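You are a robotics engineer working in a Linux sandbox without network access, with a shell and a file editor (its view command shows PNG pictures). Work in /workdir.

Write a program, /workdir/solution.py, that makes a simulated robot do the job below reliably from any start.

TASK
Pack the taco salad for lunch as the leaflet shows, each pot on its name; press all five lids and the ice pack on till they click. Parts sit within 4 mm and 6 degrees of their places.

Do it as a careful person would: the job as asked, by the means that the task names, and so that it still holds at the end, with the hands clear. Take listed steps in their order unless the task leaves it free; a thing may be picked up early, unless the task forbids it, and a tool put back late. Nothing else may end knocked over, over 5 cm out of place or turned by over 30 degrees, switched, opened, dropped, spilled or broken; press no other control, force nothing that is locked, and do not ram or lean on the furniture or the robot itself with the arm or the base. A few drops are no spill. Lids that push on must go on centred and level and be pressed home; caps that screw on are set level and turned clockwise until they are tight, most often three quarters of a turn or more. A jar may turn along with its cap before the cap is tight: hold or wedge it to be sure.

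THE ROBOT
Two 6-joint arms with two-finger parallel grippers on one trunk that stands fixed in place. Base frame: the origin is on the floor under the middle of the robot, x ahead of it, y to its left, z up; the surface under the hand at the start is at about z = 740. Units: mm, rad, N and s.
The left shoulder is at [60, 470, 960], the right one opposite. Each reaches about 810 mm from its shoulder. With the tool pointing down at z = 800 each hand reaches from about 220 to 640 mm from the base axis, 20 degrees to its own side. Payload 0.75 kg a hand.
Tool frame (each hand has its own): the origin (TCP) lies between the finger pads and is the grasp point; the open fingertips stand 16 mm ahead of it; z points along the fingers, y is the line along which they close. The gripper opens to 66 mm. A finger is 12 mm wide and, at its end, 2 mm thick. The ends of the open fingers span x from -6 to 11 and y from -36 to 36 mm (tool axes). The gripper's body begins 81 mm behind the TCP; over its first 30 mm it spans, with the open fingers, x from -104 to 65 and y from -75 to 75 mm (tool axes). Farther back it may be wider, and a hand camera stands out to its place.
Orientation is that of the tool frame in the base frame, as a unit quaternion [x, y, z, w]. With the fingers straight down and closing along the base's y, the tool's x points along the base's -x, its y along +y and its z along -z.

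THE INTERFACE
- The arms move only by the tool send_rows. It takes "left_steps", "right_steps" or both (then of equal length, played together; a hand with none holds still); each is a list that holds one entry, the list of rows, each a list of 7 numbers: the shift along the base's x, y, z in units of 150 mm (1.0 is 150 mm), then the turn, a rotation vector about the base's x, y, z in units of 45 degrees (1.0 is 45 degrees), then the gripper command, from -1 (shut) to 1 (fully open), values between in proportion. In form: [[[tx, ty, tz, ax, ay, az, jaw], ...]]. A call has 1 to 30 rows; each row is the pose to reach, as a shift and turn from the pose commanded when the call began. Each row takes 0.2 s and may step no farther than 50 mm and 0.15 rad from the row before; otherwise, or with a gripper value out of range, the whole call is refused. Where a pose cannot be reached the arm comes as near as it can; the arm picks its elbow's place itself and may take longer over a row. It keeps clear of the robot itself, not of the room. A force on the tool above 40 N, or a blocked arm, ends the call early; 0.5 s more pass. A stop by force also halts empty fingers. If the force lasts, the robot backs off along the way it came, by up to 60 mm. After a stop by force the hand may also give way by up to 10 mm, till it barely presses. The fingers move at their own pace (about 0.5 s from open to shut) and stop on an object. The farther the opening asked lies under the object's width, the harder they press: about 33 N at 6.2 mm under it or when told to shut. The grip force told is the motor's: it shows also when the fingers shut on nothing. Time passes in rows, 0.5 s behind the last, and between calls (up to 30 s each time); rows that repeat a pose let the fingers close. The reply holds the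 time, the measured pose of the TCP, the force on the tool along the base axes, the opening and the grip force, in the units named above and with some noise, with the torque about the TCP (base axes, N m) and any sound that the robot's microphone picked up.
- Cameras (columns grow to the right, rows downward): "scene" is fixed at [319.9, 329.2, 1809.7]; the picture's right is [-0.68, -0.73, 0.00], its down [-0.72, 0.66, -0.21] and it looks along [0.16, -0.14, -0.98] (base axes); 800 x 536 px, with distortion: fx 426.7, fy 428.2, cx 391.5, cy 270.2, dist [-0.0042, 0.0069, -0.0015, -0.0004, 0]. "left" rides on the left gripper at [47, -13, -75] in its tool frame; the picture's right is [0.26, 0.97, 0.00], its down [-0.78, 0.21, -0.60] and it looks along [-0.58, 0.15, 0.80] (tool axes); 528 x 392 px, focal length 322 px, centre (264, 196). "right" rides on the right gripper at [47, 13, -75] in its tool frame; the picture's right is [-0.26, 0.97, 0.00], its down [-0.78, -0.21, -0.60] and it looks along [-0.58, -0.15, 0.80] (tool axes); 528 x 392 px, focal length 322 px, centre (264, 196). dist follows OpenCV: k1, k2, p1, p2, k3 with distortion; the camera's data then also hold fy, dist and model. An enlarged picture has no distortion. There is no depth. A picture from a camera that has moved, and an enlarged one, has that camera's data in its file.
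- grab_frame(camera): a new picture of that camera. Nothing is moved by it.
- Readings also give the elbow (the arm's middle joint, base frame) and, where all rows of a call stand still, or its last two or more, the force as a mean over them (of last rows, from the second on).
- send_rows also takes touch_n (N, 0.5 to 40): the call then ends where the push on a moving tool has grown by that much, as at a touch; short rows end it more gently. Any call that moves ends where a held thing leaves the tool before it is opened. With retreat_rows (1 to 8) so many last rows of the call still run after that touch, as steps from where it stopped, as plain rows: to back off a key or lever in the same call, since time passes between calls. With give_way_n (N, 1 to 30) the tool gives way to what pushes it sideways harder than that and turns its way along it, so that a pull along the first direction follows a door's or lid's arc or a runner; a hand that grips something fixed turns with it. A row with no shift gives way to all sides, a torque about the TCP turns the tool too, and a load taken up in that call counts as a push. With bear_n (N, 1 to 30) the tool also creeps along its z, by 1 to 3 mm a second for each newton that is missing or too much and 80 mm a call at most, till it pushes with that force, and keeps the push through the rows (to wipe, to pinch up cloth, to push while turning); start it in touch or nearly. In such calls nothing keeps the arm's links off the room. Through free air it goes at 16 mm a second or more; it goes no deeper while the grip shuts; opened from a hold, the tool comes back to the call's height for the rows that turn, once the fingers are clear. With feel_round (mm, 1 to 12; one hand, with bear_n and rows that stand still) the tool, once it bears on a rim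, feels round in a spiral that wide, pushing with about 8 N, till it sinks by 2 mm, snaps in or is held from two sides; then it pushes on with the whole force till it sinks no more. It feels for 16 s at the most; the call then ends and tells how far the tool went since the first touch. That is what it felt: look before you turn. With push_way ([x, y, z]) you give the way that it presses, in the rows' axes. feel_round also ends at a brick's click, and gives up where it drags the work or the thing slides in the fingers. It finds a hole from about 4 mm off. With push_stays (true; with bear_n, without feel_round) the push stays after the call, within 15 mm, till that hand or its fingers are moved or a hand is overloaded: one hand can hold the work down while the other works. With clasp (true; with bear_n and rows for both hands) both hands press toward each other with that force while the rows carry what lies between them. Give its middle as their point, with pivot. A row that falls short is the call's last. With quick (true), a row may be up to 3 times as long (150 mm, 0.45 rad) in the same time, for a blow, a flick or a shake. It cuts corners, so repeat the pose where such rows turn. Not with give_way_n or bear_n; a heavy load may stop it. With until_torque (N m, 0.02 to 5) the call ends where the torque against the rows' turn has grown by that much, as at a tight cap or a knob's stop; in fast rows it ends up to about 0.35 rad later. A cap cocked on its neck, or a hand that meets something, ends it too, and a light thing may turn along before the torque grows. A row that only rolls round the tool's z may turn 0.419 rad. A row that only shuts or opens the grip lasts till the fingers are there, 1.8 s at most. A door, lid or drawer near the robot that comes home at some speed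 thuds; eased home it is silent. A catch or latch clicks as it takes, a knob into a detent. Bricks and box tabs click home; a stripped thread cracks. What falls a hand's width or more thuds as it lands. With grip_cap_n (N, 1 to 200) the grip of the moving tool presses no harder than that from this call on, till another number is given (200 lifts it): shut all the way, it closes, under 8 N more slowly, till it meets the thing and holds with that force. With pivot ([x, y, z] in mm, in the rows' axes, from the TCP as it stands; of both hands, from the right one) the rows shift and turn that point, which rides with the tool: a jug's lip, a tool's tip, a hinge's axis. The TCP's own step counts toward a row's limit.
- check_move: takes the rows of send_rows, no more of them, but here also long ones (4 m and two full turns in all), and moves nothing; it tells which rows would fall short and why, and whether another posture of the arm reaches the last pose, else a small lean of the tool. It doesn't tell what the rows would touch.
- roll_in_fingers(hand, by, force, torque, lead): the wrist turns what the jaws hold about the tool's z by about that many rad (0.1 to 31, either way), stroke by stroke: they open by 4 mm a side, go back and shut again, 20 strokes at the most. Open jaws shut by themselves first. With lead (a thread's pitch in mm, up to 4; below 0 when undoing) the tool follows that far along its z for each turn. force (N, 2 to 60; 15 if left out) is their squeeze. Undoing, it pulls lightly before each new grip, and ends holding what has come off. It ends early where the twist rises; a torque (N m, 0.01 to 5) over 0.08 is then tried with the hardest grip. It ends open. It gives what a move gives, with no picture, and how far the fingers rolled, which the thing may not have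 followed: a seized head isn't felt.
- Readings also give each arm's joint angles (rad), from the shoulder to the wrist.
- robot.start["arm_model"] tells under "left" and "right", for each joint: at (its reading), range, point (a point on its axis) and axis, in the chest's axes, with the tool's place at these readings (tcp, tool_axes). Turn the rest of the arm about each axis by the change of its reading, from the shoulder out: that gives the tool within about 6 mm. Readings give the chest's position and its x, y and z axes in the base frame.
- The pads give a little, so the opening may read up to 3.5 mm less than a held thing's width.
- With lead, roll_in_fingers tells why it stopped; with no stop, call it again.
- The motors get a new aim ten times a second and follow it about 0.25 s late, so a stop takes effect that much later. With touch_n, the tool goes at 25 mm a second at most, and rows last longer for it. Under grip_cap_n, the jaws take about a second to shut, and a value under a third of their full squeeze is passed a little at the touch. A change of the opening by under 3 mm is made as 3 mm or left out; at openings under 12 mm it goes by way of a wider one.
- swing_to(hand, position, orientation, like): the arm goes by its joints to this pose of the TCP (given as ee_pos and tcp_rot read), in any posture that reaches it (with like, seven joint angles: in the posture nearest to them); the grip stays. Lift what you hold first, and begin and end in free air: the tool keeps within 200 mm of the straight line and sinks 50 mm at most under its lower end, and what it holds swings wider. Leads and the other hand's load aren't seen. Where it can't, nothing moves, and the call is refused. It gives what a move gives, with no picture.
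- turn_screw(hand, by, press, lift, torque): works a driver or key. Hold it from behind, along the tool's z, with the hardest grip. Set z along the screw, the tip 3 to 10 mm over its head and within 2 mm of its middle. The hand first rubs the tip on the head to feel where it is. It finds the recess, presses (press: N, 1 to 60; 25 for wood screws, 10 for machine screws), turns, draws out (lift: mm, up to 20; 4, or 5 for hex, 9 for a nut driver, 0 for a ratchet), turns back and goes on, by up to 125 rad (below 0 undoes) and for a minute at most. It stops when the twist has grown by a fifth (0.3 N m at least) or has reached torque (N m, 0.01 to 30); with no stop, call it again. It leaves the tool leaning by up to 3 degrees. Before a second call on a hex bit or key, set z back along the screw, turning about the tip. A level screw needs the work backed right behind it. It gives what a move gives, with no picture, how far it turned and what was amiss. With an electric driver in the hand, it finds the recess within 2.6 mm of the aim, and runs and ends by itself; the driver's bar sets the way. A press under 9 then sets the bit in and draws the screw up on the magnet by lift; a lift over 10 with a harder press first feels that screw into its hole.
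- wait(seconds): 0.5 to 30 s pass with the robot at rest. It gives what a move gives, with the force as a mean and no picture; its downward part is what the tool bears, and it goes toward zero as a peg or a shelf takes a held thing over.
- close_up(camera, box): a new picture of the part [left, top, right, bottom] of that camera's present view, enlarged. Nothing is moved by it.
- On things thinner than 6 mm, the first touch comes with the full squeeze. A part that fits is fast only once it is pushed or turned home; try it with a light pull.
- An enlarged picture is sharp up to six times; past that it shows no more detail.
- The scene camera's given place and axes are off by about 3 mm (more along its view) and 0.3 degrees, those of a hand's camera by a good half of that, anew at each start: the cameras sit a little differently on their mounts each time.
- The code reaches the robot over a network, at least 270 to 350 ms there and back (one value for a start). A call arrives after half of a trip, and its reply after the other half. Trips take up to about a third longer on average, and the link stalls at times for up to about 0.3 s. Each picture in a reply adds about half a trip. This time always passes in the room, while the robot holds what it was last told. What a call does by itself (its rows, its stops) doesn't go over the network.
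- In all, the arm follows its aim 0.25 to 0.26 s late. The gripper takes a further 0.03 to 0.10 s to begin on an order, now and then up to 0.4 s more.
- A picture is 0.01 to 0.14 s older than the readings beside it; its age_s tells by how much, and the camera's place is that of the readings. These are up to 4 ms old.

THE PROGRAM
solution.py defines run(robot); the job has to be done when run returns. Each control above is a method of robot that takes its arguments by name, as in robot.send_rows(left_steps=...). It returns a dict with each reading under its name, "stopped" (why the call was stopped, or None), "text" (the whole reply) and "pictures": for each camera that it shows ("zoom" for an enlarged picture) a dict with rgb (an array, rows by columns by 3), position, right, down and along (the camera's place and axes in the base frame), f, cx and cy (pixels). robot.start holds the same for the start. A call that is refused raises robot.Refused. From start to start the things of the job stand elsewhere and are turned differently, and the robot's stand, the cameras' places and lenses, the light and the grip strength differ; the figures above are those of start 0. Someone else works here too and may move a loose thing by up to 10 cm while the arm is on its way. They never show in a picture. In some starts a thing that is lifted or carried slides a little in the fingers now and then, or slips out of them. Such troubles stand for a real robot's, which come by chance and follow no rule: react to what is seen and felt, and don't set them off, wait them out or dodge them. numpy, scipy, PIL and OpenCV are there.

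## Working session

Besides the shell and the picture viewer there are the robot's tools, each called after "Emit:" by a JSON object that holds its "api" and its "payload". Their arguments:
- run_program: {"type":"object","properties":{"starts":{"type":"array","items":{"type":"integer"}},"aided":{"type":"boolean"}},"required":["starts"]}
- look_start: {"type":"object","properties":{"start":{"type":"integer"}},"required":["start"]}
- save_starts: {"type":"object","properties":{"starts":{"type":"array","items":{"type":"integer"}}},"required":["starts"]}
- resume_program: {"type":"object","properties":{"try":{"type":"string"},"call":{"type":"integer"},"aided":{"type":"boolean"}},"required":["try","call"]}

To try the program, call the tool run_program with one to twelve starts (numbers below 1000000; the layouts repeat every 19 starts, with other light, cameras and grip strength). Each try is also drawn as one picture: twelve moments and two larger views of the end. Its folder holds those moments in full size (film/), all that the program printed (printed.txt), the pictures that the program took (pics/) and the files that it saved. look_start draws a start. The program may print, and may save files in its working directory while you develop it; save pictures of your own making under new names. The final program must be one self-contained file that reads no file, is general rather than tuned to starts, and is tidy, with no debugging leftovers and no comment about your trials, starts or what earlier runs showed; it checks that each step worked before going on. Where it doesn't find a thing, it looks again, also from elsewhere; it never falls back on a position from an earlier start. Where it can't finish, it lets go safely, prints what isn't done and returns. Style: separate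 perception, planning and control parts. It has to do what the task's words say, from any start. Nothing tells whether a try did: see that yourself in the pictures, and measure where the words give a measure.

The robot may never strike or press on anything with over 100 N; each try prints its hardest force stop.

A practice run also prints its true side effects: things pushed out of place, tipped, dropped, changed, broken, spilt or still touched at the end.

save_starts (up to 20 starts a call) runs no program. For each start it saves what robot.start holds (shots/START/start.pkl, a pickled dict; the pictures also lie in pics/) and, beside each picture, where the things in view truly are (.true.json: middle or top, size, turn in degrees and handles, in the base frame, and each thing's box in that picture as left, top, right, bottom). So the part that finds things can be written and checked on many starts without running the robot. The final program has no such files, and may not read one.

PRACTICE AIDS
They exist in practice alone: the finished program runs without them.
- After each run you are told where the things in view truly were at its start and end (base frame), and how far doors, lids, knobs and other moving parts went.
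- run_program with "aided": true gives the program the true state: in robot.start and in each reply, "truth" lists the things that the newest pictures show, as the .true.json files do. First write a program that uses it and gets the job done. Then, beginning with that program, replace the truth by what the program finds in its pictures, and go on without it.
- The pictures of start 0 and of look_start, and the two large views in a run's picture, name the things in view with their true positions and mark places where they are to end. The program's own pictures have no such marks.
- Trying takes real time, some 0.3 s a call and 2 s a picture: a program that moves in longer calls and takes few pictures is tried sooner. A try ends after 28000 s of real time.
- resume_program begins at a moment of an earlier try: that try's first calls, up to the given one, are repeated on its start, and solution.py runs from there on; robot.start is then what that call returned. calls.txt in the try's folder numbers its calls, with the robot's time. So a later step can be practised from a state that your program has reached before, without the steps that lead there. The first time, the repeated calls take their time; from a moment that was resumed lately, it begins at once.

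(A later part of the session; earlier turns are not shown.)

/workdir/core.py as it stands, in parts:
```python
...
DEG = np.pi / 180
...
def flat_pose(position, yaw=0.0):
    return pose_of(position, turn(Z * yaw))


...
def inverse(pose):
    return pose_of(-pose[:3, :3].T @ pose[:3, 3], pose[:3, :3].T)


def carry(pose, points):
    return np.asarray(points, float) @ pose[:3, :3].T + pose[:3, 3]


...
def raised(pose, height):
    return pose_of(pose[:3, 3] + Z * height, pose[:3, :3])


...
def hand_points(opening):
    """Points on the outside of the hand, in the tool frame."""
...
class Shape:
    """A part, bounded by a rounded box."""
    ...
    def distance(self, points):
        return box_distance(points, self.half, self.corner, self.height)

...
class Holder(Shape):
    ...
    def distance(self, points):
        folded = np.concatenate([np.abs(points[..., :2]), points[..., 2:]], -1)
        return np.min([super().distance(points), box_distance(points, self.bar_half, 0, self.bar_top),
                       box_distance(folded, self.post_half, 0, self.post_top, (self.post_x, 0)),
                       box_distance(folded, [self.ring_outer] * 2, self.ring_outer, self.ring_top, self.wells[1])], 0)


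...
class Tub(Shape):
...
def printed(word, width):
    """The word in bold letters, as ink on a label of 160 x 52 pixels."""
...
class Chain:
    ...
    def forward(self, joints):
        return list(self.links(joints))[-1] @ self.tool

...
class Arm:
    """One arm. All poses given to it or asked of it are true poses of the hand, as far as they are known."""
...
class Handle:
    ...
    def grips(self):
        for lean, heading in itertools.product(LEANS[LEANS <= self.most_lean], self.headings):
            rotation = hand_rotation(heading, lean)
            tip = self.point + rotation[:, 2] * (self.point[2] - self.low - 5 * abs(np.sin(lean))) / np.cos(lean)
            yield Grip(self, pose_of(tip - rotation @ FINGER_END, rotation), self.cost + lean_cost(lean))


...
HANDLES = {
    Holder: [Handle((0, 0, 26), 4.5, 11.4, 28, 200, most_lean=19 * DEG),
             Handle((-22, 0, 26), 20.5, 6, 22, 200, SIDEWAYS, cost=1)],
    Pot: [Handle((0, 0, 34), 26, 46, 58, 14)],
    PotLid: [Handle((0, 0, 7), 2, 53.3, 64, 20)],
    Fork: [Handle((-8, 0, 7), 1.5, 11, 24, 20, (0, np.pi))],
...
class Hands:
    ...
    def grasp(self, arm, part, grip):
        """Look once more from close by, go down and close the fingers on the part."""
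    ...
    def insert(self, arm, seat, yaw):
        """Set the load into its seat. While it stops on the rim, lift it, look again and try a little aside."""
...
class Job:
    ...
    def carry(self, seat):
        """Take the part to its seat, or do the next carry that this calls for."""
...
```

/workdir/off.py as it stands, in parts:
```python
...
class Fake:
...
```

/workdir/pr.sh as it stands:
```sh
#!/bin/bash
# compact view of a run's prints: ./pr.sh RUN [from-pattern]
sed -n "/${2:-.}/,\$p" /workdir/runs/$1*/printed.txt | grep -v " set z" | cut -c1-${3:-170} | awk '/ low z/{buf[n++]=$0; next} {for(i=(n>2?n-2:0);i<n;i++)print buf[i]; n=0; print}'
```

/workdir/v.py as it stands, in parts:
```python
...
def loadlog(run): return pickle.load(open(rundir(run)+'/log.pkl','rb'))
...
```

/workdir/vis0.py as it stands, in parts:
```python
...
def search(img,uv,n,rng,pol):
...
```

```bash
cd /workdir
for s in 19 20 22 27 28 31 33 37; do echo "== $s"; grep -n -B4 "^Trouble" runs/019_start$s/printed.txt | grep -v " set z" | cut -c1-190 | head -$([ $s = 22 ] && echo 14 || echo 14); done
```

```text
== 19
155-  #193 l push 6 off [-2.6  0.5 -1.6  0.2  0.7  0. ] F [-0.9 -0.1  0.7]
157-  #195 l shut -> 45.5
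158-   #196 TEXT stopped in row 5 (left hand): the held thing left the tool; the commanded pose is now the measured one
159:Trouble: the left arm stopped: stopped in row 5 (left hand): the held thing left the tool; the commanded pose is now the measured one
== 20
277-  #348 l push 6 off [-2.9 -0.3 -0.7  0.3  0.4 -0.4] F [ 3.5 -4.4  5.6]
279-  #350 l shut -> 52.7
280-   #352 see pot lid(held) False 35/64 35/64 37/62  -> [493.2 -17.7 776.5 y60 t0.7]
281:Trouble: the pot lid is not seen where it should be
== 22
238-  #311 l low z 775.5 err [ 2.2 -2.8  8.9 -0.5 -0.5 -0.1] F [ 1.1 -1.3  2.3]
239-  #312 l push 6 off [-0.3 -0.8  6.2  1.1 -1.  -2. ] F [ 0.2 -0.8  7.4]
240-  #313 l low z 774.3 err [ 1.3 -2.3  7.7  0.  -0.7 -0.9] F [-2.3  3.4  4.6]
241-  #314 l push 6 off [ 0.8 -1.6  7.1  0.5 -0.8 -1.2] F [ 0.7 -0.5  6.1]
242:Trouble: the fingers came down on something by the pot lid
--
277-  #353 l low z 775.1 err [ 1.4 -3.3  8.7 -0.5 -0.9 -0.4] F [ 3.  -4.5  6.4]
278-  #354 l push 6 off [-0.5 -1.5  7.2  0.6 -0.9 -1.5] F [ 2.7 -4.7  6. ]
279-  #355 l low z 774.8 err [ 1.  -2.7  8.4 -0.3 -1.1 -0.9] F [-3.3  3.5  5.7]
280-  #356 l push 6 off [-0.2 -1.7  7.6  0.3 -1.  -1.6] F [ 2.4 -4.7  7.3]
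281:Trouble: the fingers came down on something by the pot lid
--
342-  #422 l low z 775.2 err [ 2.2 -2.3  8.8 -0.5 -1.  -0.5] F [-2.   2.1  7.5]
343-  #423 l push 6 off [ 0.  -0.4  7.   0.8 -0.9 -1.5] F [-0.2 -0.3  6. ]
== 27
554-  #647 r low z 859.9 err [ 0.1  1.8  3.6  0.4 -0.3  0. ] F [ 2.8  6.1  3. ]
555-  #648 r push 6 off [ 0.3  1.5 11.2  0.4 -0.2  0. ] F [ 2.9  6.2  9.2]
556-   #649 see tub lid(held) True *111/139 111/139 111/139 [ 0.2 -0.1 -0.1  0.1  0.2 -0. ] -> [420.1 64.6 829.6 y8 t0.4]
557-  #649 MISFIT insert tub lid side 1.3 height 8.8 turn 0.4
558:Trouble: the tub lid does not go into its seat
--
586-   #698 see tub True *181/247 180/247 [-0.6 -0.7 -0.5  0.  -0.1 -0.1] -> [421.4 28.5 739.5 y-175 t0.0]
587-   #700 see tub True *99/121 98/122 [-0.2 -0.3 -0.4  0.1 -0.1 -0.2] -> [421.3 28.4 739.4 y-175 t0.0]
588-   #703 see tub lid True *213/214 [-0.9  0.1  1.   0.4 -0.1 -0. ] -> [622.2 -162.9 740.8 y88 t0.1]
589-   #706 see tub lid False 17/157 36/158  -> [622.2 -162.9 740.8 y88 t0.1]
590:Trouble: the tub lid is not seen where it should be
== 28
45-STEP #75 t 151 draw_tub_near
46- TUB [537.0 193.3 740.0 y172 t0.0] -> [353.1 172.8 740.0 y172 t0.0]
47-   #77 see tub True *147/200 147/202 [-0.1  2.1 -0.2  0.1 -0.   0.1] -> [537.3 193.9 740.0 y172 t0.0]
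48-   #80 see tub False 40/79 38/78  -> [537.3 193.9 740.0 y172 t0.0]
49:Trouble: the tub is not seen where it should be
== 31
518-  #648 r low z 777.6 err [-0.6 -0.6 -0.6 -0.2  0.2  0.1] F [-1.  -0.1  0.5]
519-  #649 r low z 772.0 err [ 0.3  0.3 -0.2 -0.  -0.1  0.2] F [ 1.  -0.7  0.8]
520-  #650 r shut -> 45.2
521-   #651 TEXT stopped in row 8 (right hand): the held thing left the tool; the commanded pose is now the measured one
522:Trouble: the right arm stopped: stopped in row 8 (right hand): the held thing left the tool; the commanded pose is now the measured one
== 33
143-  #174 l low z 790.9 err [-0.2 -0.5  0.1 -0.2  0.1 -0.2] F [-1.7  0.8 -0.3]
144-  #175 l shut -> 45.2
145-   #177 see tomato pot(held) True *78/79 [ 0.1  0.1  0.3  0.2 -0.   0. ] -> [454.3 353.3 772.4 y2 t0.3]
146-   #179 TEXT heard: thud | stopped in row 5 (left hand): the held thing left the tool; the commanded pose is now the measured one
147:Trouble: the left arm stopped: stopped in row 5 (left hand): the held thing left the tool; the commanded pose is now the measured one
== 37
138-STEP #166 t 353 carry tomato pot
139- PLAN tomato pot [530.1 440.7 744.9 y0 t0.3] left cost 1.3 lean 6 pt (0, 0, 34) head -0 stop False cpu 0.4
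140-   #168 see tomato pot True *97/97 [-0.6 -0.5  1.2 -0.1 -0.2  0.5] -> [529.9 440.4 745.8 y1 t0.4]
141-   #171 see tomato pot False 13/94 13/93 22/95  -> [529.9 440.4 745.8 y1 t0.4]
142:Trouble: the tomato pot is not seen where it should be
```

```bash
cd /workdir && ./pr.sh 019_start33 "STEP.*carry tomato" | head -16; python3 - <<'E'
import pickle,numpy as np,sys
sys.path.insert(0,'.')
from v import *
for run,ns in (('019_33',(176,177,178)),('019_19',(195,)),('019_31',(650,))):
    d=loadlog(run); arms={h:Arm(Fake(d['start']),h) for h in('left','right')}
    for m in d['moves']:
        if m['n'] in range(ns[0]-2,ns[-1]+2): print(run,m['n'],m['load'],[arms[m['side']].chain.forward(q)[:3,3].round(0).tolist() for q in m['path']])
E
cat runs/019_start33/calls.txt | sed -n 174,184p | cut -c1-200; cat runs/019_start19/calls.txt | sed -n 194,199p | cut -c1-200;  cat runs/019_start31/calls.txt | sed -n 649,654p | cut -c1-200
```

```text
STEP #165 t 377 carry tomato pot
 PLAN tomato pot [453.2 352.5 745.4 y-0 t0.6] left cost 1.0 lean 12 pt (0, 0, 34) head -15 stop False cpu 0.3
   #167 see tomato pot True *97/98 [-0.5  1.7  1.6  0.7 -0.2 -1.4] -> [453.0 353.8 746.9 y-0 t0.3]
   #170 see tomato pot True *87/87 [ 0.   0.   0.8  0.3  0.1  0.2] -> [453.0 354.0 747.4 y2 t0.2]
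  #173 l low z 795.9 err [-1.5  0.1 -1.3 -0.2  0.1 -0.2] F [-2.2  0.7  0.8]
  #174 l low z 790.9 err [-0.2 -0.5  0.1 -0.2  0.1 -0.2] F [-1.7  0.8 -0.3]
  #175 l shut -> 45.2
   #177 see tomato pot(held) True *78/79 [ 0.1  0.1  0.3  0.2 -0.   0. ] -> [454.3 353.3 772.4 y2 t0.3]
   #179 TEXT heard: thud | stopped in row 5 (left hand): the held thing left the tool; the commanded pose is now the measured one
Trouble: the left arm stopped: stopped in row 5 (left hand): the held thing left the tool; the commanded pose is now the measured one
STEP #179 t 406 take_stock
The tomato pot has slipped out of the fingers.
   #180 TEXT heard: thud, thud
Traceback (most recent call last):
  File "solution.py", line 2249, in dev_run
    (body or Job.work)(JOB); JOB.finish()
019_33 175 tomato pot [[455.0, 353.0, 799.0], [455.0, 353.0, 805.0], [455.0, 353.0, 812.0], [455.0, 353.0, 818.0]]
019_33 177 tomato pot [[457.0, 352.0, 831.0], [457.0, 352.0, 844.0], [457.0, 352.0, 857.0]]
019_19 193 None [[472.0, 442.0, 792.0]]
019_31 648 None [[373.0, -349.0, 778.0], [373.0, -349.0, 775.0]]
174 396.9 s send_rows
175 399.2 s send_rows
176 401.7 s send_rows
177 402.0 s grab_frame
178 404.6 s send_rows
179 406.2 s send_rows
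180 408.1 s send_rows
181 410.0 s send_rows
182 414.5 s send_rows
183 415.7 s swing_to
184 416.1 s grab_frame
194 421.1 s send_rows
195 423.5 s send_rows
196 426.5 s send_rows
197 428.6 s send_rows
198 430.9 s send_rows
199 432.8 s send_rows
649 1360.0 s send_rows
650 1361.8 s send_rows
651 1363.9 s send_rows
652 1365.9 s send_rows
653 1368.1 s send_rows
654 1370.1 s send_rows
```

```bash
cd /workdir && python3 - <<'E'
import re,glob
for f in sorted(glob.glob('runs/019_start*/printed.txt')):
    for l in open(f):
        m=re.search(r'#(\d+) see (.*)\(held\) (\w+) (.*?)(\[.*?\])? ->',l)
        if m:
            v=[float(x) for x in m.group(5)[1:-1].split()] if m.group(5) else None
            if v is None or max(map(abs,v[:3]))>2.2 or max(map(abs,v[3:]))>2.5 and 'pot' not in m.group(2): print(f[14:16],l.strip()[:150])
E
ls runs/019_start33/film
```

```text
19 #162 see beans pot(held) True 48/81 *66/84 66/84 [ 1.4  3.1 -5.6  3.4 -2.1 -0.1] -> [516.7 111.5 846.7 y77 t3.9]
20 #352 see pot lid(held) False 35/64 35/64 37/62  -> [493.2 -17.7 776.5 y60 t0.7]
20 #357 see pot lid(held) True *45/64 45/64 39/59 [ 0.1  0.   3.5 -0.  -0.8  0. ] -> [493.8 -15.4 762.7 y60 t0.5]
20 #396 see pot lid(held) True 54/66 *55/66 54/66 [ 0.3  0.1 -3.2  1.4 -0.6 -0. ] -> [424.0 279.5 852.0 y17 t1.4]
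20 #612 see fork(held) True 53/60 55/60 *59/63 [ 5.9  0.7 -1.7 -0.4  1.1  0.4] -> [458.3 135.0 821.4 y-178 t1.4]
20 #645 see tub lid(held) True *40/59 36/54 25/39 [-0.3  0.3 -3.6 -1.1  2.8 -0.2] -> [673.9 -104.8 765.2 y93 t2.3]
26 #430 see pot lid(held) True 35/58 37/56 *40/56 [-1.3 -0.2 -2.9  7.   9.8 -0. ] -> [368.0 -123.1 852.8 y120 t11.5]
26 #447 see pot lid(held) True 40/55 *46/55 45/56 [-0.7  0.9  2.5  3.8  1.3 -0.2] -> [303.8 -56.3 810.0 y121 t3.6]
27 #493 see pot lid(held) True *40/55 40/55 42/55 [ 0.5 -0.6  3.3  3.   0.2  0.7] -> [372.3 16.3 808.9 y98 t2.2]
27 #529 see fork(held) True 62/66 64/66 *69/69 [ 0.2  5.1 -0.8 -0.1 -0.7 -0.1] -> [372.7 -111.6 767.9 y95 t0.7]
28 #571 see fork(held) True 39/62 *59/61 59/60 [ 1.1  0.1  2.6  1.  -2.5  0.7] -> [351.4 177.0 805.8 y-175 t2.6]
28 #665 see ice pack(held) True 56/57 *56/57 [-0.4 -0.  -5.2  0.3 -0.6  0.4] -> [241.4 167.9 852.4 y-175 t0.3]
31 #497 see pot lid(held) True *44/60 42/60 43/60 [-0.1  0.2 -2.4  0.3  0.2  0. ] -> [497.0 -85.5 855.2 y-9 t0.3]
31 #604 see tub lid(held) True 70/141 *115/141 115/141 [-1.1 -0.3 -2.1 -0.9  3.4  0.1] -> [467.0 35.5 835.0 y21 t3.4]
33 #69 see holder(held) True 32/33 *32/33 33/33 [ 0.1  0.1 -5.  -0.1 -0.   0.2] -> [393.3 14.3 829.5 y1 t0.5]
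00_0s.png
01_26s.png
02_47s.png
03_73s.png
04_104s.png
05_132s.png
06_159s.png
07_200s.png
08_251s.png
09_316s.png
10_373s.png
11_419s.png
```

View /workdir/runs/019_start33/film.png

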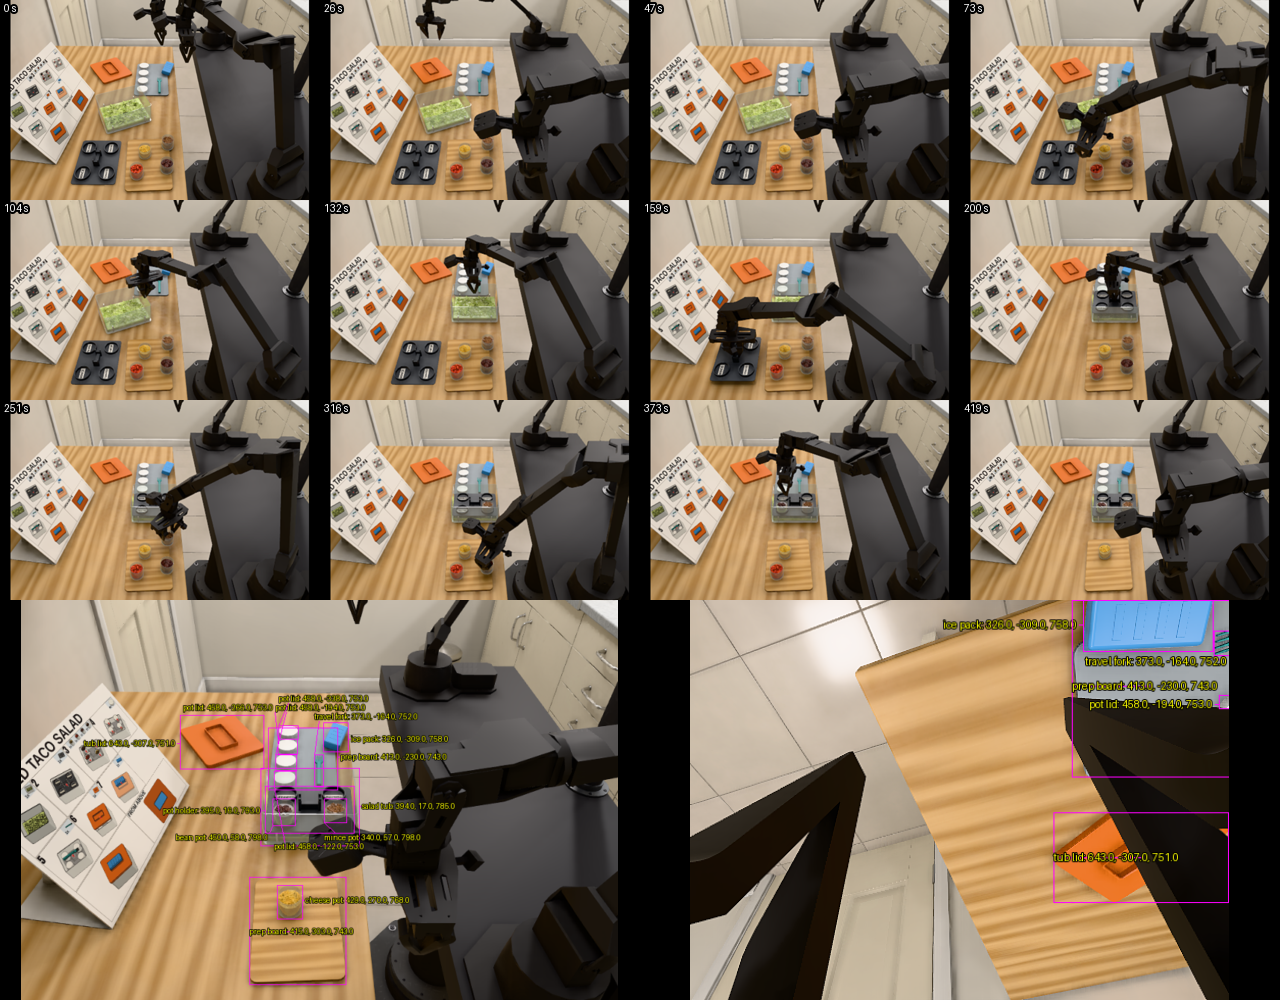

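```bash
cd /workdir && ./pr.sh 019_start22 "STEP.*carry pot lid" 150 | grep -v "push 6\| low z" | grep -v "^   #.* see \(ice\|fork\|tub\|holder\|grey\|wood\)" | head -40; sed -n 226,242p runs/019_start22/printed.txt | cut -c1-140
```

```text
STEP #262 t 570 carry pot lid
 PLAN pot lid [474.4 -69.6 744.5 y-0 t0.2] right cost 8.1 lean 0 pt (0, 0, 7) head 105 stop [465.4 -92.5 747.0 y0 t0.0] cpu 2.4
   #267 see pot lid True *68/68 [ 0.3  0.5  1.9  0.1 -0.1  0. ] -> [474.2 -68.9 745.9 y-0 t0.3]
   #270 see pot lid True *68/68 [-0.2 -0.2  0.7 -0.   0.1 -1.1] -> [474.3 -68.8 746.4 y-2 t0.3]
  #275 r shut -> 52.8
   #277 see pot lid(held) True 32/54 *44/55 45/55 [-0.1 -0.7  0.1  6.1  0.9 -0.1] -> [474.0 -69.2 769.8 y-2 t5.6]
   #282 see pot lid(held) True *40/55 41/55 42/55 [-0.7 -0.8  0.5  0.1 -0.5 -0. ] -> [464.8 -92.4 761.5 y-45 t0.4]
STEP #292 t 641 carry pot lid
 PLAN pot lid [466.7 -91.2 747.3 y-45 t0.0] left cost 6.9 lean 30 pt (0, 0, 7) head -45 stop False cpu 0.5
   #298 see pot lid True *77/81 [ 0.6  0.4 -0.6 -0.   0.   0. ] -> [467.0 -91.0 746.8 y-45 t0.0]
   #301 see pot lid True *43/43 [ 0.2  0.4 -0.5 -0.1 -0.2 -0.2] -> [467.0 -90.8 746.5 y-45 t0.1]
Trouble: the fingers came down on something by the pot lid
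STEP #314 t 691 take_stock
   #327 see pot lid True *80/80 [ 1.8 -0.7 -2.   0.1  0.1 -0.2] -> [503.6 -220.1 744.0 y11 t0.3]
   #327 see pot lid True *79/79 [ 2.6 -0.6 -1.7  0.2  0.2 -0.2] -> [499.3 -147.9 744.1 y9 t0.2]
   #327 see pot lid True *81/81 [ 1.  -1.3 -2.5  0.2  0.2 -0.1] -> [507.5 -292.4 743.9 y5 t0.1]
   #327 see pot lid True *78/78 [ 0.3 -0.1 -1.2  0.4  0.2 -0. ] -> [467.1 -90.5 746.4 y-45 t0.0]
   #327 find wooden board True 35/55 [414.8 132.5 740.0 y89 t0.0]
STEP #327 t 707 carry pot lid
 PLAN pot lid [467.1 -90.8 746.4 y-45 t0.0] left cost 7.1 lean 30 pt (0, 0, 7) head -45 stop False cpu 0.5
   #330 see pot lid True *75/81 75/81 75/81 [-0.1 -0.5 -0.   0.   0.   0. ] -> [467.1 -90.8 746.4 y-45 t0.0]
   #333 see pot lid True *46/46 [-0.3  0.3 -0.3 -0.  -0.1 -0.1] -> [467.1 -90.8 746.3 y-45 t0.0]
Trouble: the fingers came down on something by the pot lid
STEP #356 t 776 take_stock
   #369 see pot lid True *80/80 [ 1.3 -1.1 -2.4  0.1  0.1 -0.9] -> [504.1 -221.8 743.0 y16 t0.3]
   #369 see pot lid True *79/79 [ 2.  -0.7 -2.   0.1  0.1 -0.9] -> [500.3 -151.3 742.5 y17 t0.2]
   #369 see pot lid True *78/81 [ 0.5 -0.9 -1.7  0.1  0.  -0.3] -> [507.3 -295.5 743.6 y6 t0.1]
   #369 see pot lid True *78/78 [ 0.2 -0.2 -0.8  0.3  0.1 -0.1] -> [466.9 -92.9 746.4 y-45 t0.0]
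STEP #369 t 792 carry pot lid
 PLAN pot lid [466.9 -93.0 746.4 y-45 t0.0] left cost 7.4 lean 30 pt (0, 0, 7) head -45 stop False cpu 0.6
   #372 see pot lid True *77/81 [ 0.4 -0.2 -0.1  0.  -0.1  0.1] -> [467.0 -93.0 746.4 y-45 t0.0]
   #375 see pot lid True *46/46 [ 0.1  0.  -0.3  0.  -0.1  0. ] -> [467.0 -93.0 746.3 y-45 t0.0]
Trouble: the fingers came down on something by the pot lid
STEP #425 t 911 take_stock
   #438 see pot lid True *81/81 [ 0.4 -0.7 -1.8  0.1  0.  -1.2] -> [504.4 -223.6 742.9 y13 t0.3]
   #438 see pot lid True *79/79 [ 1.  -0.4 -1.6 -0.   0.  -2.3] -> [501.2 -152.7 741.3 y16 t0.1]
   #438 see pot lid True *79/81 [ 0.3 -0.6 -1.1  0.1  0.1 -0.7] -> [507.6 -296.6 743.4 y6 t0.1]
   #438 see pot lid True *78/78 [ 0.1 -0.2 -0.7  0.2  0.1 -0.1] -> [467.2 -93.8 746.4 y-45 t0.0]
STEP #438 t 927 carry pot lid
 PLAN pot lid [467.1 -93.9 746.3 y-45 t0.0] left cost 7.9 lean 30 pt (0, 0, 7) head -45 stop False cpu 0.6
STEP #292 t 641 carry pot lid
 PLAN pot lid [466.7 -91.2 747.3 y-45 t0.0] left cost 6.9 lean 30 pt (0, 0, 7) head -45 stop False cpu 0.5
   #298 see pot lid True *77/81 [ 0.6  0.4 -0.6 -0.   0.   0. ] -> [467.0 -91.0 746.8 y-45 t0.0]
   #301 see pot lid True *43/43 [ 0.2  0.4 -0.5 -0.1 -0.2 -0.2] -> [467.0 -90.8 746.5 y-45 t0.1]
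  #303 l set z 813.9 err [-0.6  0.3 -0.7  0.2  0.1  0.1] F [-2.4  3.4  0.2]
  #304 l low z 806.5 err [ 1.5  0.8  0.5 -0.1 -0.3  0.2] F [ 2.7 -5.4 -0.9]
  #305 l low z 803.6 err [ 1.6 -1.6  5.1 -0.5 -0.2 -0.1] F [ 4.1 -5.4  0.1]
  #306 l push 6 off [-3.1  4.2 24.5  1.3  0.9 -0.2] F [-2.1  3.5  1.4]
  #307 l low z 784.5 err [-0.1 -0.8 -0.4 -0.2  0.   0. ] F [ 3.1 -5.4 -0.8]
  #308 l low z 776.5 err [-0.3  1.1 -2.   0.4  0.1  0. ] F [ 0.8 -2.4 -0.5]
  #309 l low z 775.0 err [ 0.7 -0.6  3.5 -0.1 -0.2 -0.2] F [-3.2  4.8  1. ]
  #310 l push 6 off [ 0.6 -0.5  7.3  0.4 -0.7 -0.7] F [ 0.5 -2.6  9. ]
  #311 l low z 775.5 err [ 2.2 -2.8  8.9 -0.5 -0.5 -0.1] F [ 1.1 -1.3  2.3]
  #312 l push 6 off [-0.3 -0.8  6.2  1.1 -1.  -2. ] F [ 0.2 -0.8  7.4]
  #313 l low z 774.3 err [ 1.3 -2.3  7.7  0.  -0.7 -0.9] F [-2.3  3.4  4.6]
  #314 l push 6 off [ 0.8 -1.6  7.1  0.5 -0.8 -1.2] F [ 0.7 -0.5  6.1]
Trouble: the fingers came down on something by the pot lid
```

```bash
cd /workdir && cat > tmp/c.py <<'E'
from v import *
d=loadlog('019_22'); arm=Arm(Fake(d['start']),'left')
tub=flat_pose([446,59,740],-165*DEG); T=Tub()
for lean in (30,):
  for dz in (0,7,15,30):
    g=[g for g in HANDLES[PotLid][0].grips() if abs(np.arccos(-g.hand[2,2])/DEG-lean)<1][0]
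    H=raised(flat_pose([468,-89,747],-45*DEG)@g.hand,dz)
    out=[]
    for name,P in (('model',hand_points(64)),('carriage',[(x,s*y,-34) for x in range(-21,22,2) for y in range(42,75,2) for s in(1,-1)]),('camera',[(x,y,-66) for x in range(30,69,2) for y in range(-35,36,2)]),('body',[(x,y,-81) for x in range(-104,66,2) for y in range(-75,76,2)])):
        P=np.array(P,float); D=T.distance(carry(inverse(tub)@H,P)); S=Shape.distance(T,carry(inverse(tub)@H,P)); out.append((name,D.min().round(1),S.min().round(1),P[S.argmin()].round().tolist()))
    print(dz,H[2,3].round(),out)
E
./r tmp/c.py; ./r v.py 019_22 301 298 k=1.2 cols=2
```

```text
0 767.0 [('model', np.float64(-1.2), np.float64(-31.6), [68.0, 35.0, -66.0]), ('carriage', np.float64(-1.2), np.float64(-2.0), [21.0, 74.0, -34.0]), ('camera', np.float64(-1.6), np.float64(-31.6), [68.0, 35.0, -66.0]), ('body', np.float64(-1.6), np.float64(-24.4), [64.0, 15.0, -81.0])]
7 774.0 [('model', np.float64(-1.2), np.float64(-31.6), [68.0, 35.0, -66.0]), ('carriage', np.float64(-1.2), np.float64(-2.0), [21.0, 74.0, -34.0]), ('camera', np.float64(-1.6), np.float64(-31.6), [68.0, 35.0, -66.0]), ('body', np.float64(-1.6), np.float64(-17.4), [64.0, 1.0, -81.0])]
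15 782.0 [('model', np.float64(-1.2), np.float64(-24.4), [68.0, 35.0, -66.0]), ('carriage', np.float64(-1.2), np.float64(-2.0), [21.0, 74.0, -34.0]), ('camera', np.float64(-1.6), np.float64(-24.4), [68.0, 21.0, -66.0]), ('body', np.float64(-1.6), np.float64(-9.4), [64.0, -15.0, -81.0])]
30 797.0 [('model', np.float64(-1.2), np.float64(-9.4), [68.0, 0.0, -66.0]), ('carriage', np.float64(-1.2), np.float64(-2.0), [21.0, 74.0, -34.0]), ('camera', np.float64(-1.6), np.float64(-9.4), [68.0, -9.0, -66.0]), ('body', np.float64(5.6), np.float64(5.6), [64.0, -31.0, -81.0])]
```

View /workdir/runs/019_start22/film/08_863s.png

```text
The path /workdir/runs/019_start22/film/08_863s.png does not exist. Please provide a valid path.
```

```bash
cd /workdir && for s in 20 31 27; do echo == $s; sed -n '/STEP.*carry fork/,/STEP.*carry tub lid/p' runs/019_start$s/printed.txt | grep -v "push 6" | cut -c1-150 | awk '/ low z| set z/{l=$0; next} {if(l)print l; l=""; print}' | tail -24; done; for s in 23 26 28 29 35 37; do grep "MISFIT inspect fork" runs/019_start$s/printed.txt; done
```

```text
== 20
STEP #583 t 1226 carry fork
 PLAN fork [442.0 -61.5 745.0 y90 t0.4] left cost 13.4 lean 30 pt (-8, 0, 7) head -90 stop False cpu 10.3
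   #589 see fork True *116/131 118/131 119/131 [-0.8  0.4  5.5  1.3  0.4 -0.1] -> [441.3 -60.5 749.3 y90 t1.1]
   #592 see fork True *98/101 [ 0.3 -0.5 -1.9  0.  -0.1 -0.1] -> [441.5 -61.0 747.9 y90 t1.1]
  #600 l low z 769.3 err [ 0.6 -0.2  1.8 -0.  -0.2  0.1] F [ 0.7 -1.2 -1.4]
  #602 l shut -> 11.1
   #604 see fork(held) True *55/62 56/60 56/62 [ 1.1 -0.1 -1.6 -0.4 -0.4  0.4] -> [444.5 -60.4 771.2 y90 t0.8]
   #609 see fork(held) True *55/61 57/60 57/63 [-0.   0.5 -1.1  0.3  0.   0.2] -> [302.8 129.0 852.9 y-177 t0.4]
   #609 see holder True *99/127 100/128 [ 0.1  0.3 -1.1 -0.1  0.4 -0.2] -> [454.7 135.5 774.6 y-178 t0.2]
   #612 see fork(held) True 53/60 55/60 *59/63 [ 5.9  0.7 -1.7 -0.4  1.1  0.4] -> [458.3 135.0 821.4 y-178 t1.4]
   #612 see holder True *72/87 72/87 [ 0.1  1.5 -0.1 -0.7 -0.1 -0.2] -> [454.7 136.3 774.5 y-178 t0.2]
  #620 l low z 825.8 err [-0.  -0.7  1.6 -0.2 -0.   0. ] F [-2.   1.7  0.8]
   #622 see fork(held) True *59/63 59/63 58/62 [ 0.5  0.1 -2.2  0.1  0.6 -0.4] -> [453.6 135.4 801.4 y-178 t0.6]
  #622 MISFIT insert fork side 0.9 height -3.0 turn 0.5
  #623 l push 0 off [ 0.1 -0.1  0.1  0.1 -0.1  0. ] F [-1.2  1.3  3.8]
STEP #627 t 1332 inspect fork
   #629 see holder True *274/336 276/336 [ 0.5 -0.7  2.  -0.2  0.   0.2] -> [455.3 135.8 774.6 y-178 t0.3]
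   #629 see fork True *109/122 108/122 109/119 [-2.2 -1.1  3.   2.5  2.  -1.4] -> [453.4 133.8 802.2 y-179 t2.1]
  #629 MISFIT inspect fork side 2.1 height -1.2 turn 2.6
STEP #629 t 1337 carry tub lid
== 31
STEP #535 t 1102 carry fork
 PLAN fork [345.0 -97.3 744.9 y80 t0.0] left cost 10.5 lean 18 pt (-8, 0, 7) head -100 stop False cpu 15.4
   #541 see fork True *130/131 [ 1.4  1.5  1.6  0.6  1.   0.2] -> [345.3 -97.2 744.8 y80 t0.7]
   #544 see fork True *97/97 [ 0.6 -0.1 -0.1  0.6 -0.1 -0. ] -> [345.5 -97.3 744.6 y80 t1.0]
  #551 l low z 764.8 err [ 0.8  0.3  1.   0.  -0.2 -0. ] F [ 1.2 -2.4  0.3]
  #552 l shut -> 11.2
   #554 see fork(held) True *56/56 [ 0.6  0.1 -0.2  0.1 -0.1 -0. ] -> [346.9 -97.5 772.1 y80 t0.5]
   #559 see fork(held) True *56/56 [-0.   0.3 -0.5  0.1 -0.1  0.1] -> [329.5 -16.9 854.3 y-159 t0.1]
   #559 see holder True *80/107 81/107 [ 1.7  0.7  0.7 -0.1  0.1  0.4] -> [468.6 36.7 773.5 y-159 t0.2]
   #562 see fork(held) True *57/57 [ 0.3  0.2 -0.3  0.1  0.1  0.2] -> [467.0 37.0 821.4 y-159 t0.0]
   #562 see holder True *67/82 66/82 [ 0.2  1.   1.1 -0.6 -0.1 -0.2] -> [468.7 37.2 773.5 y-159 t0.2]
  #570 l low z 821.4 err [ 0.4 -0.5  0.9 -0.1 -0.1 -0.2] F [ 3.9 -5.   4.4]
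   #571 see fork(held) True *56/58 56/58 57/58 [ 0.5  0.2  0.  -0.   0.1 -0.1] -> [468.3 36.5 801.4 y-159 t0.3]
  #571 MISFIT insert fork side 0.7 height -2.1 turn 0.2
  #572 l push 0 off [ 0.1 -0.2  0.1 -0.1 -0.   0.1] F [-2.   2.4  4.3]
STEP #576 t 1204 inspect fork
   #578 see holder True *247/320 242/320 [ 0.9  1.3  0.  -0.4  0.1  0.1] -> [469.5 38.3 773.5 y-159 t0.2]
   #578 see fork True *106/111 [ 1.2 -0.9  1.4  0.9  2.3 -1. ] -> [470.0 36.5 802.2 y-160 t1.2]
  #578 MISFIT inspect fork side 2.1 height -0.5 turn 1.6
STEP #578 t 1210 carry tub lid
== 27
STEP #516 t 1102 carry fork
 PLAN fork [372.0 -115.6 745.2 y95 t1.0] right cost 14.1 lean 24 pt (-8, 0, 7) head 94 stop False cpu 13.0
   #519 see fork True *131/131 [-0.6  0.  -0.3 -1.   0.3 -0.2] -> [371.9 -115.6 745.1 y95 t1.2]
   #522 see fork True *96/100 [-1.1 -0.6 -1.3 -0.5  0.  -0.3] -> [371.8 -115.8 744.1 y95 t1.4]
  #526 r low z 763.9 err [ 1.1  0.1  0.1  0.1 -0.3 -0.1] F [ 0.2 -0.1 -0.2]
  #527 r shut -> 11.2
   #529 see fork(held) True 62/66 64/66 *69/69 [ 0.2  5.1 -0.8 -0.1 -0.7 -0.1] -> [372.7 -111.6 767.9 y95 t0.7]
   #534 see fork(held) True *67/68 [ 0.9 -0.3 -0.6 -1.2 -0.1  0. ] -> [278.5 46.5 854.1 y7 t0.7]
   #534 see holder True *77/105 77/105 [ 0.6 -0.  -0.2  0.1 -0.1  0.1] -> [420.0 64.7 773.0 y7 t0.2]
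   #537 see fork(held) True *68/70 [ 0.6 -0.1 -1.1  0.2 -0.1  0. ] -> [421.8 64.6 825.8 y7 t0.4]
   #537 see holder True *78/94 77/94 [ 0.7 -0.3  0.4  0.2 -0.6  0.2] -> [420.1 64.5 773.0 y7 t0.2]
  #543 r low z 822.0 err [ 0.2  0.4  0.9  0.2  0.1 -0.2] F [ 0.3  1.   1.5]
   #544 see fork(held) True *68/70 [ 0.6 -0.1 -1.  -0.6  0.1  0.1] -> [421.4 65.0 800.7 y7 t0.1]
  #544 MISFIT insert fork side 0.6 height -2.2 turn 0.3
  #545 r push 0 off [ 0.2 -0.  -0.2  0.1 -0.1  0.1] F [ 2.2  4.9  7.6]
STEP #549 t 1188 inspect fork
   #551 see holder True *306/335 305/335 [ 0.  -1.4 -1.2  0.3 -0.1  0.7] -> [420.0 63.0 773.0 y8 t0.2]
   #551 see fork True *95/123 94/122 89/124 [-3.6 -0.7  0.9 -1.8  0.8  0.7] -> [419.5 63.7 800.1 y8 t1.2]
  #551 MISFIT inspect fork side 1.4 height -2.2 turn 1.4
STEP #551 t 1193 carry tub lid
  #527 MISFIT inspect fork side 1.7 height 0.9 turn 1.6
  #505 MISFIT inspect fork side 1.2 height 1.2 turn 2.0
  #579 MISFIT inspect fork side 3.4 height 4.0 turn 2.4
  #522 MISFIT inspect fork side 1.8 height -0.9 turn 1.4
  #493 MISFIT inspect fork side 0.4 height 1.6 turn 3.5
  #633 MISFIT inspect fork side 1.1 height -0.9 turn 0.4
```

```bash
cd /workdir; ls; wc -l src/*; cat build.sh
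```

```text
__pycache__
bat.py
build.sh
core.py
dev.py
exp1.py
exp2.py
explib.py
kin0.py
mock.py
off.py
old
pics
pr.sh
r
runs
sheet.py
shots
solution.py
src
start0
tmp
v.py
vis0.py
   140 src/10_geometry.py
   317 src/20_shapes.py
   184 src/30_fitting.py
   123 src/35_estimation.py
   129 src/40_finding.py
   224 src/45_sight.py
   279 src/50_control.py
   329 src/60_planning.py
   196 src/65_handling.py
   222 src/70_job.py
  2143 total
#!/bin/bash
# ./build.sh            -> final solution.py ; ./build.sh dev exp.py -> with logging and an experiment
cd /workdir; cat src/*.py > core.py
if [ "$1" = dev ]; then cat core.py dev.py $2 > solution.py; else cp core.py solution.py; fi
python3 -c "import ast;ast.parse(open('solution.py').read())"
```

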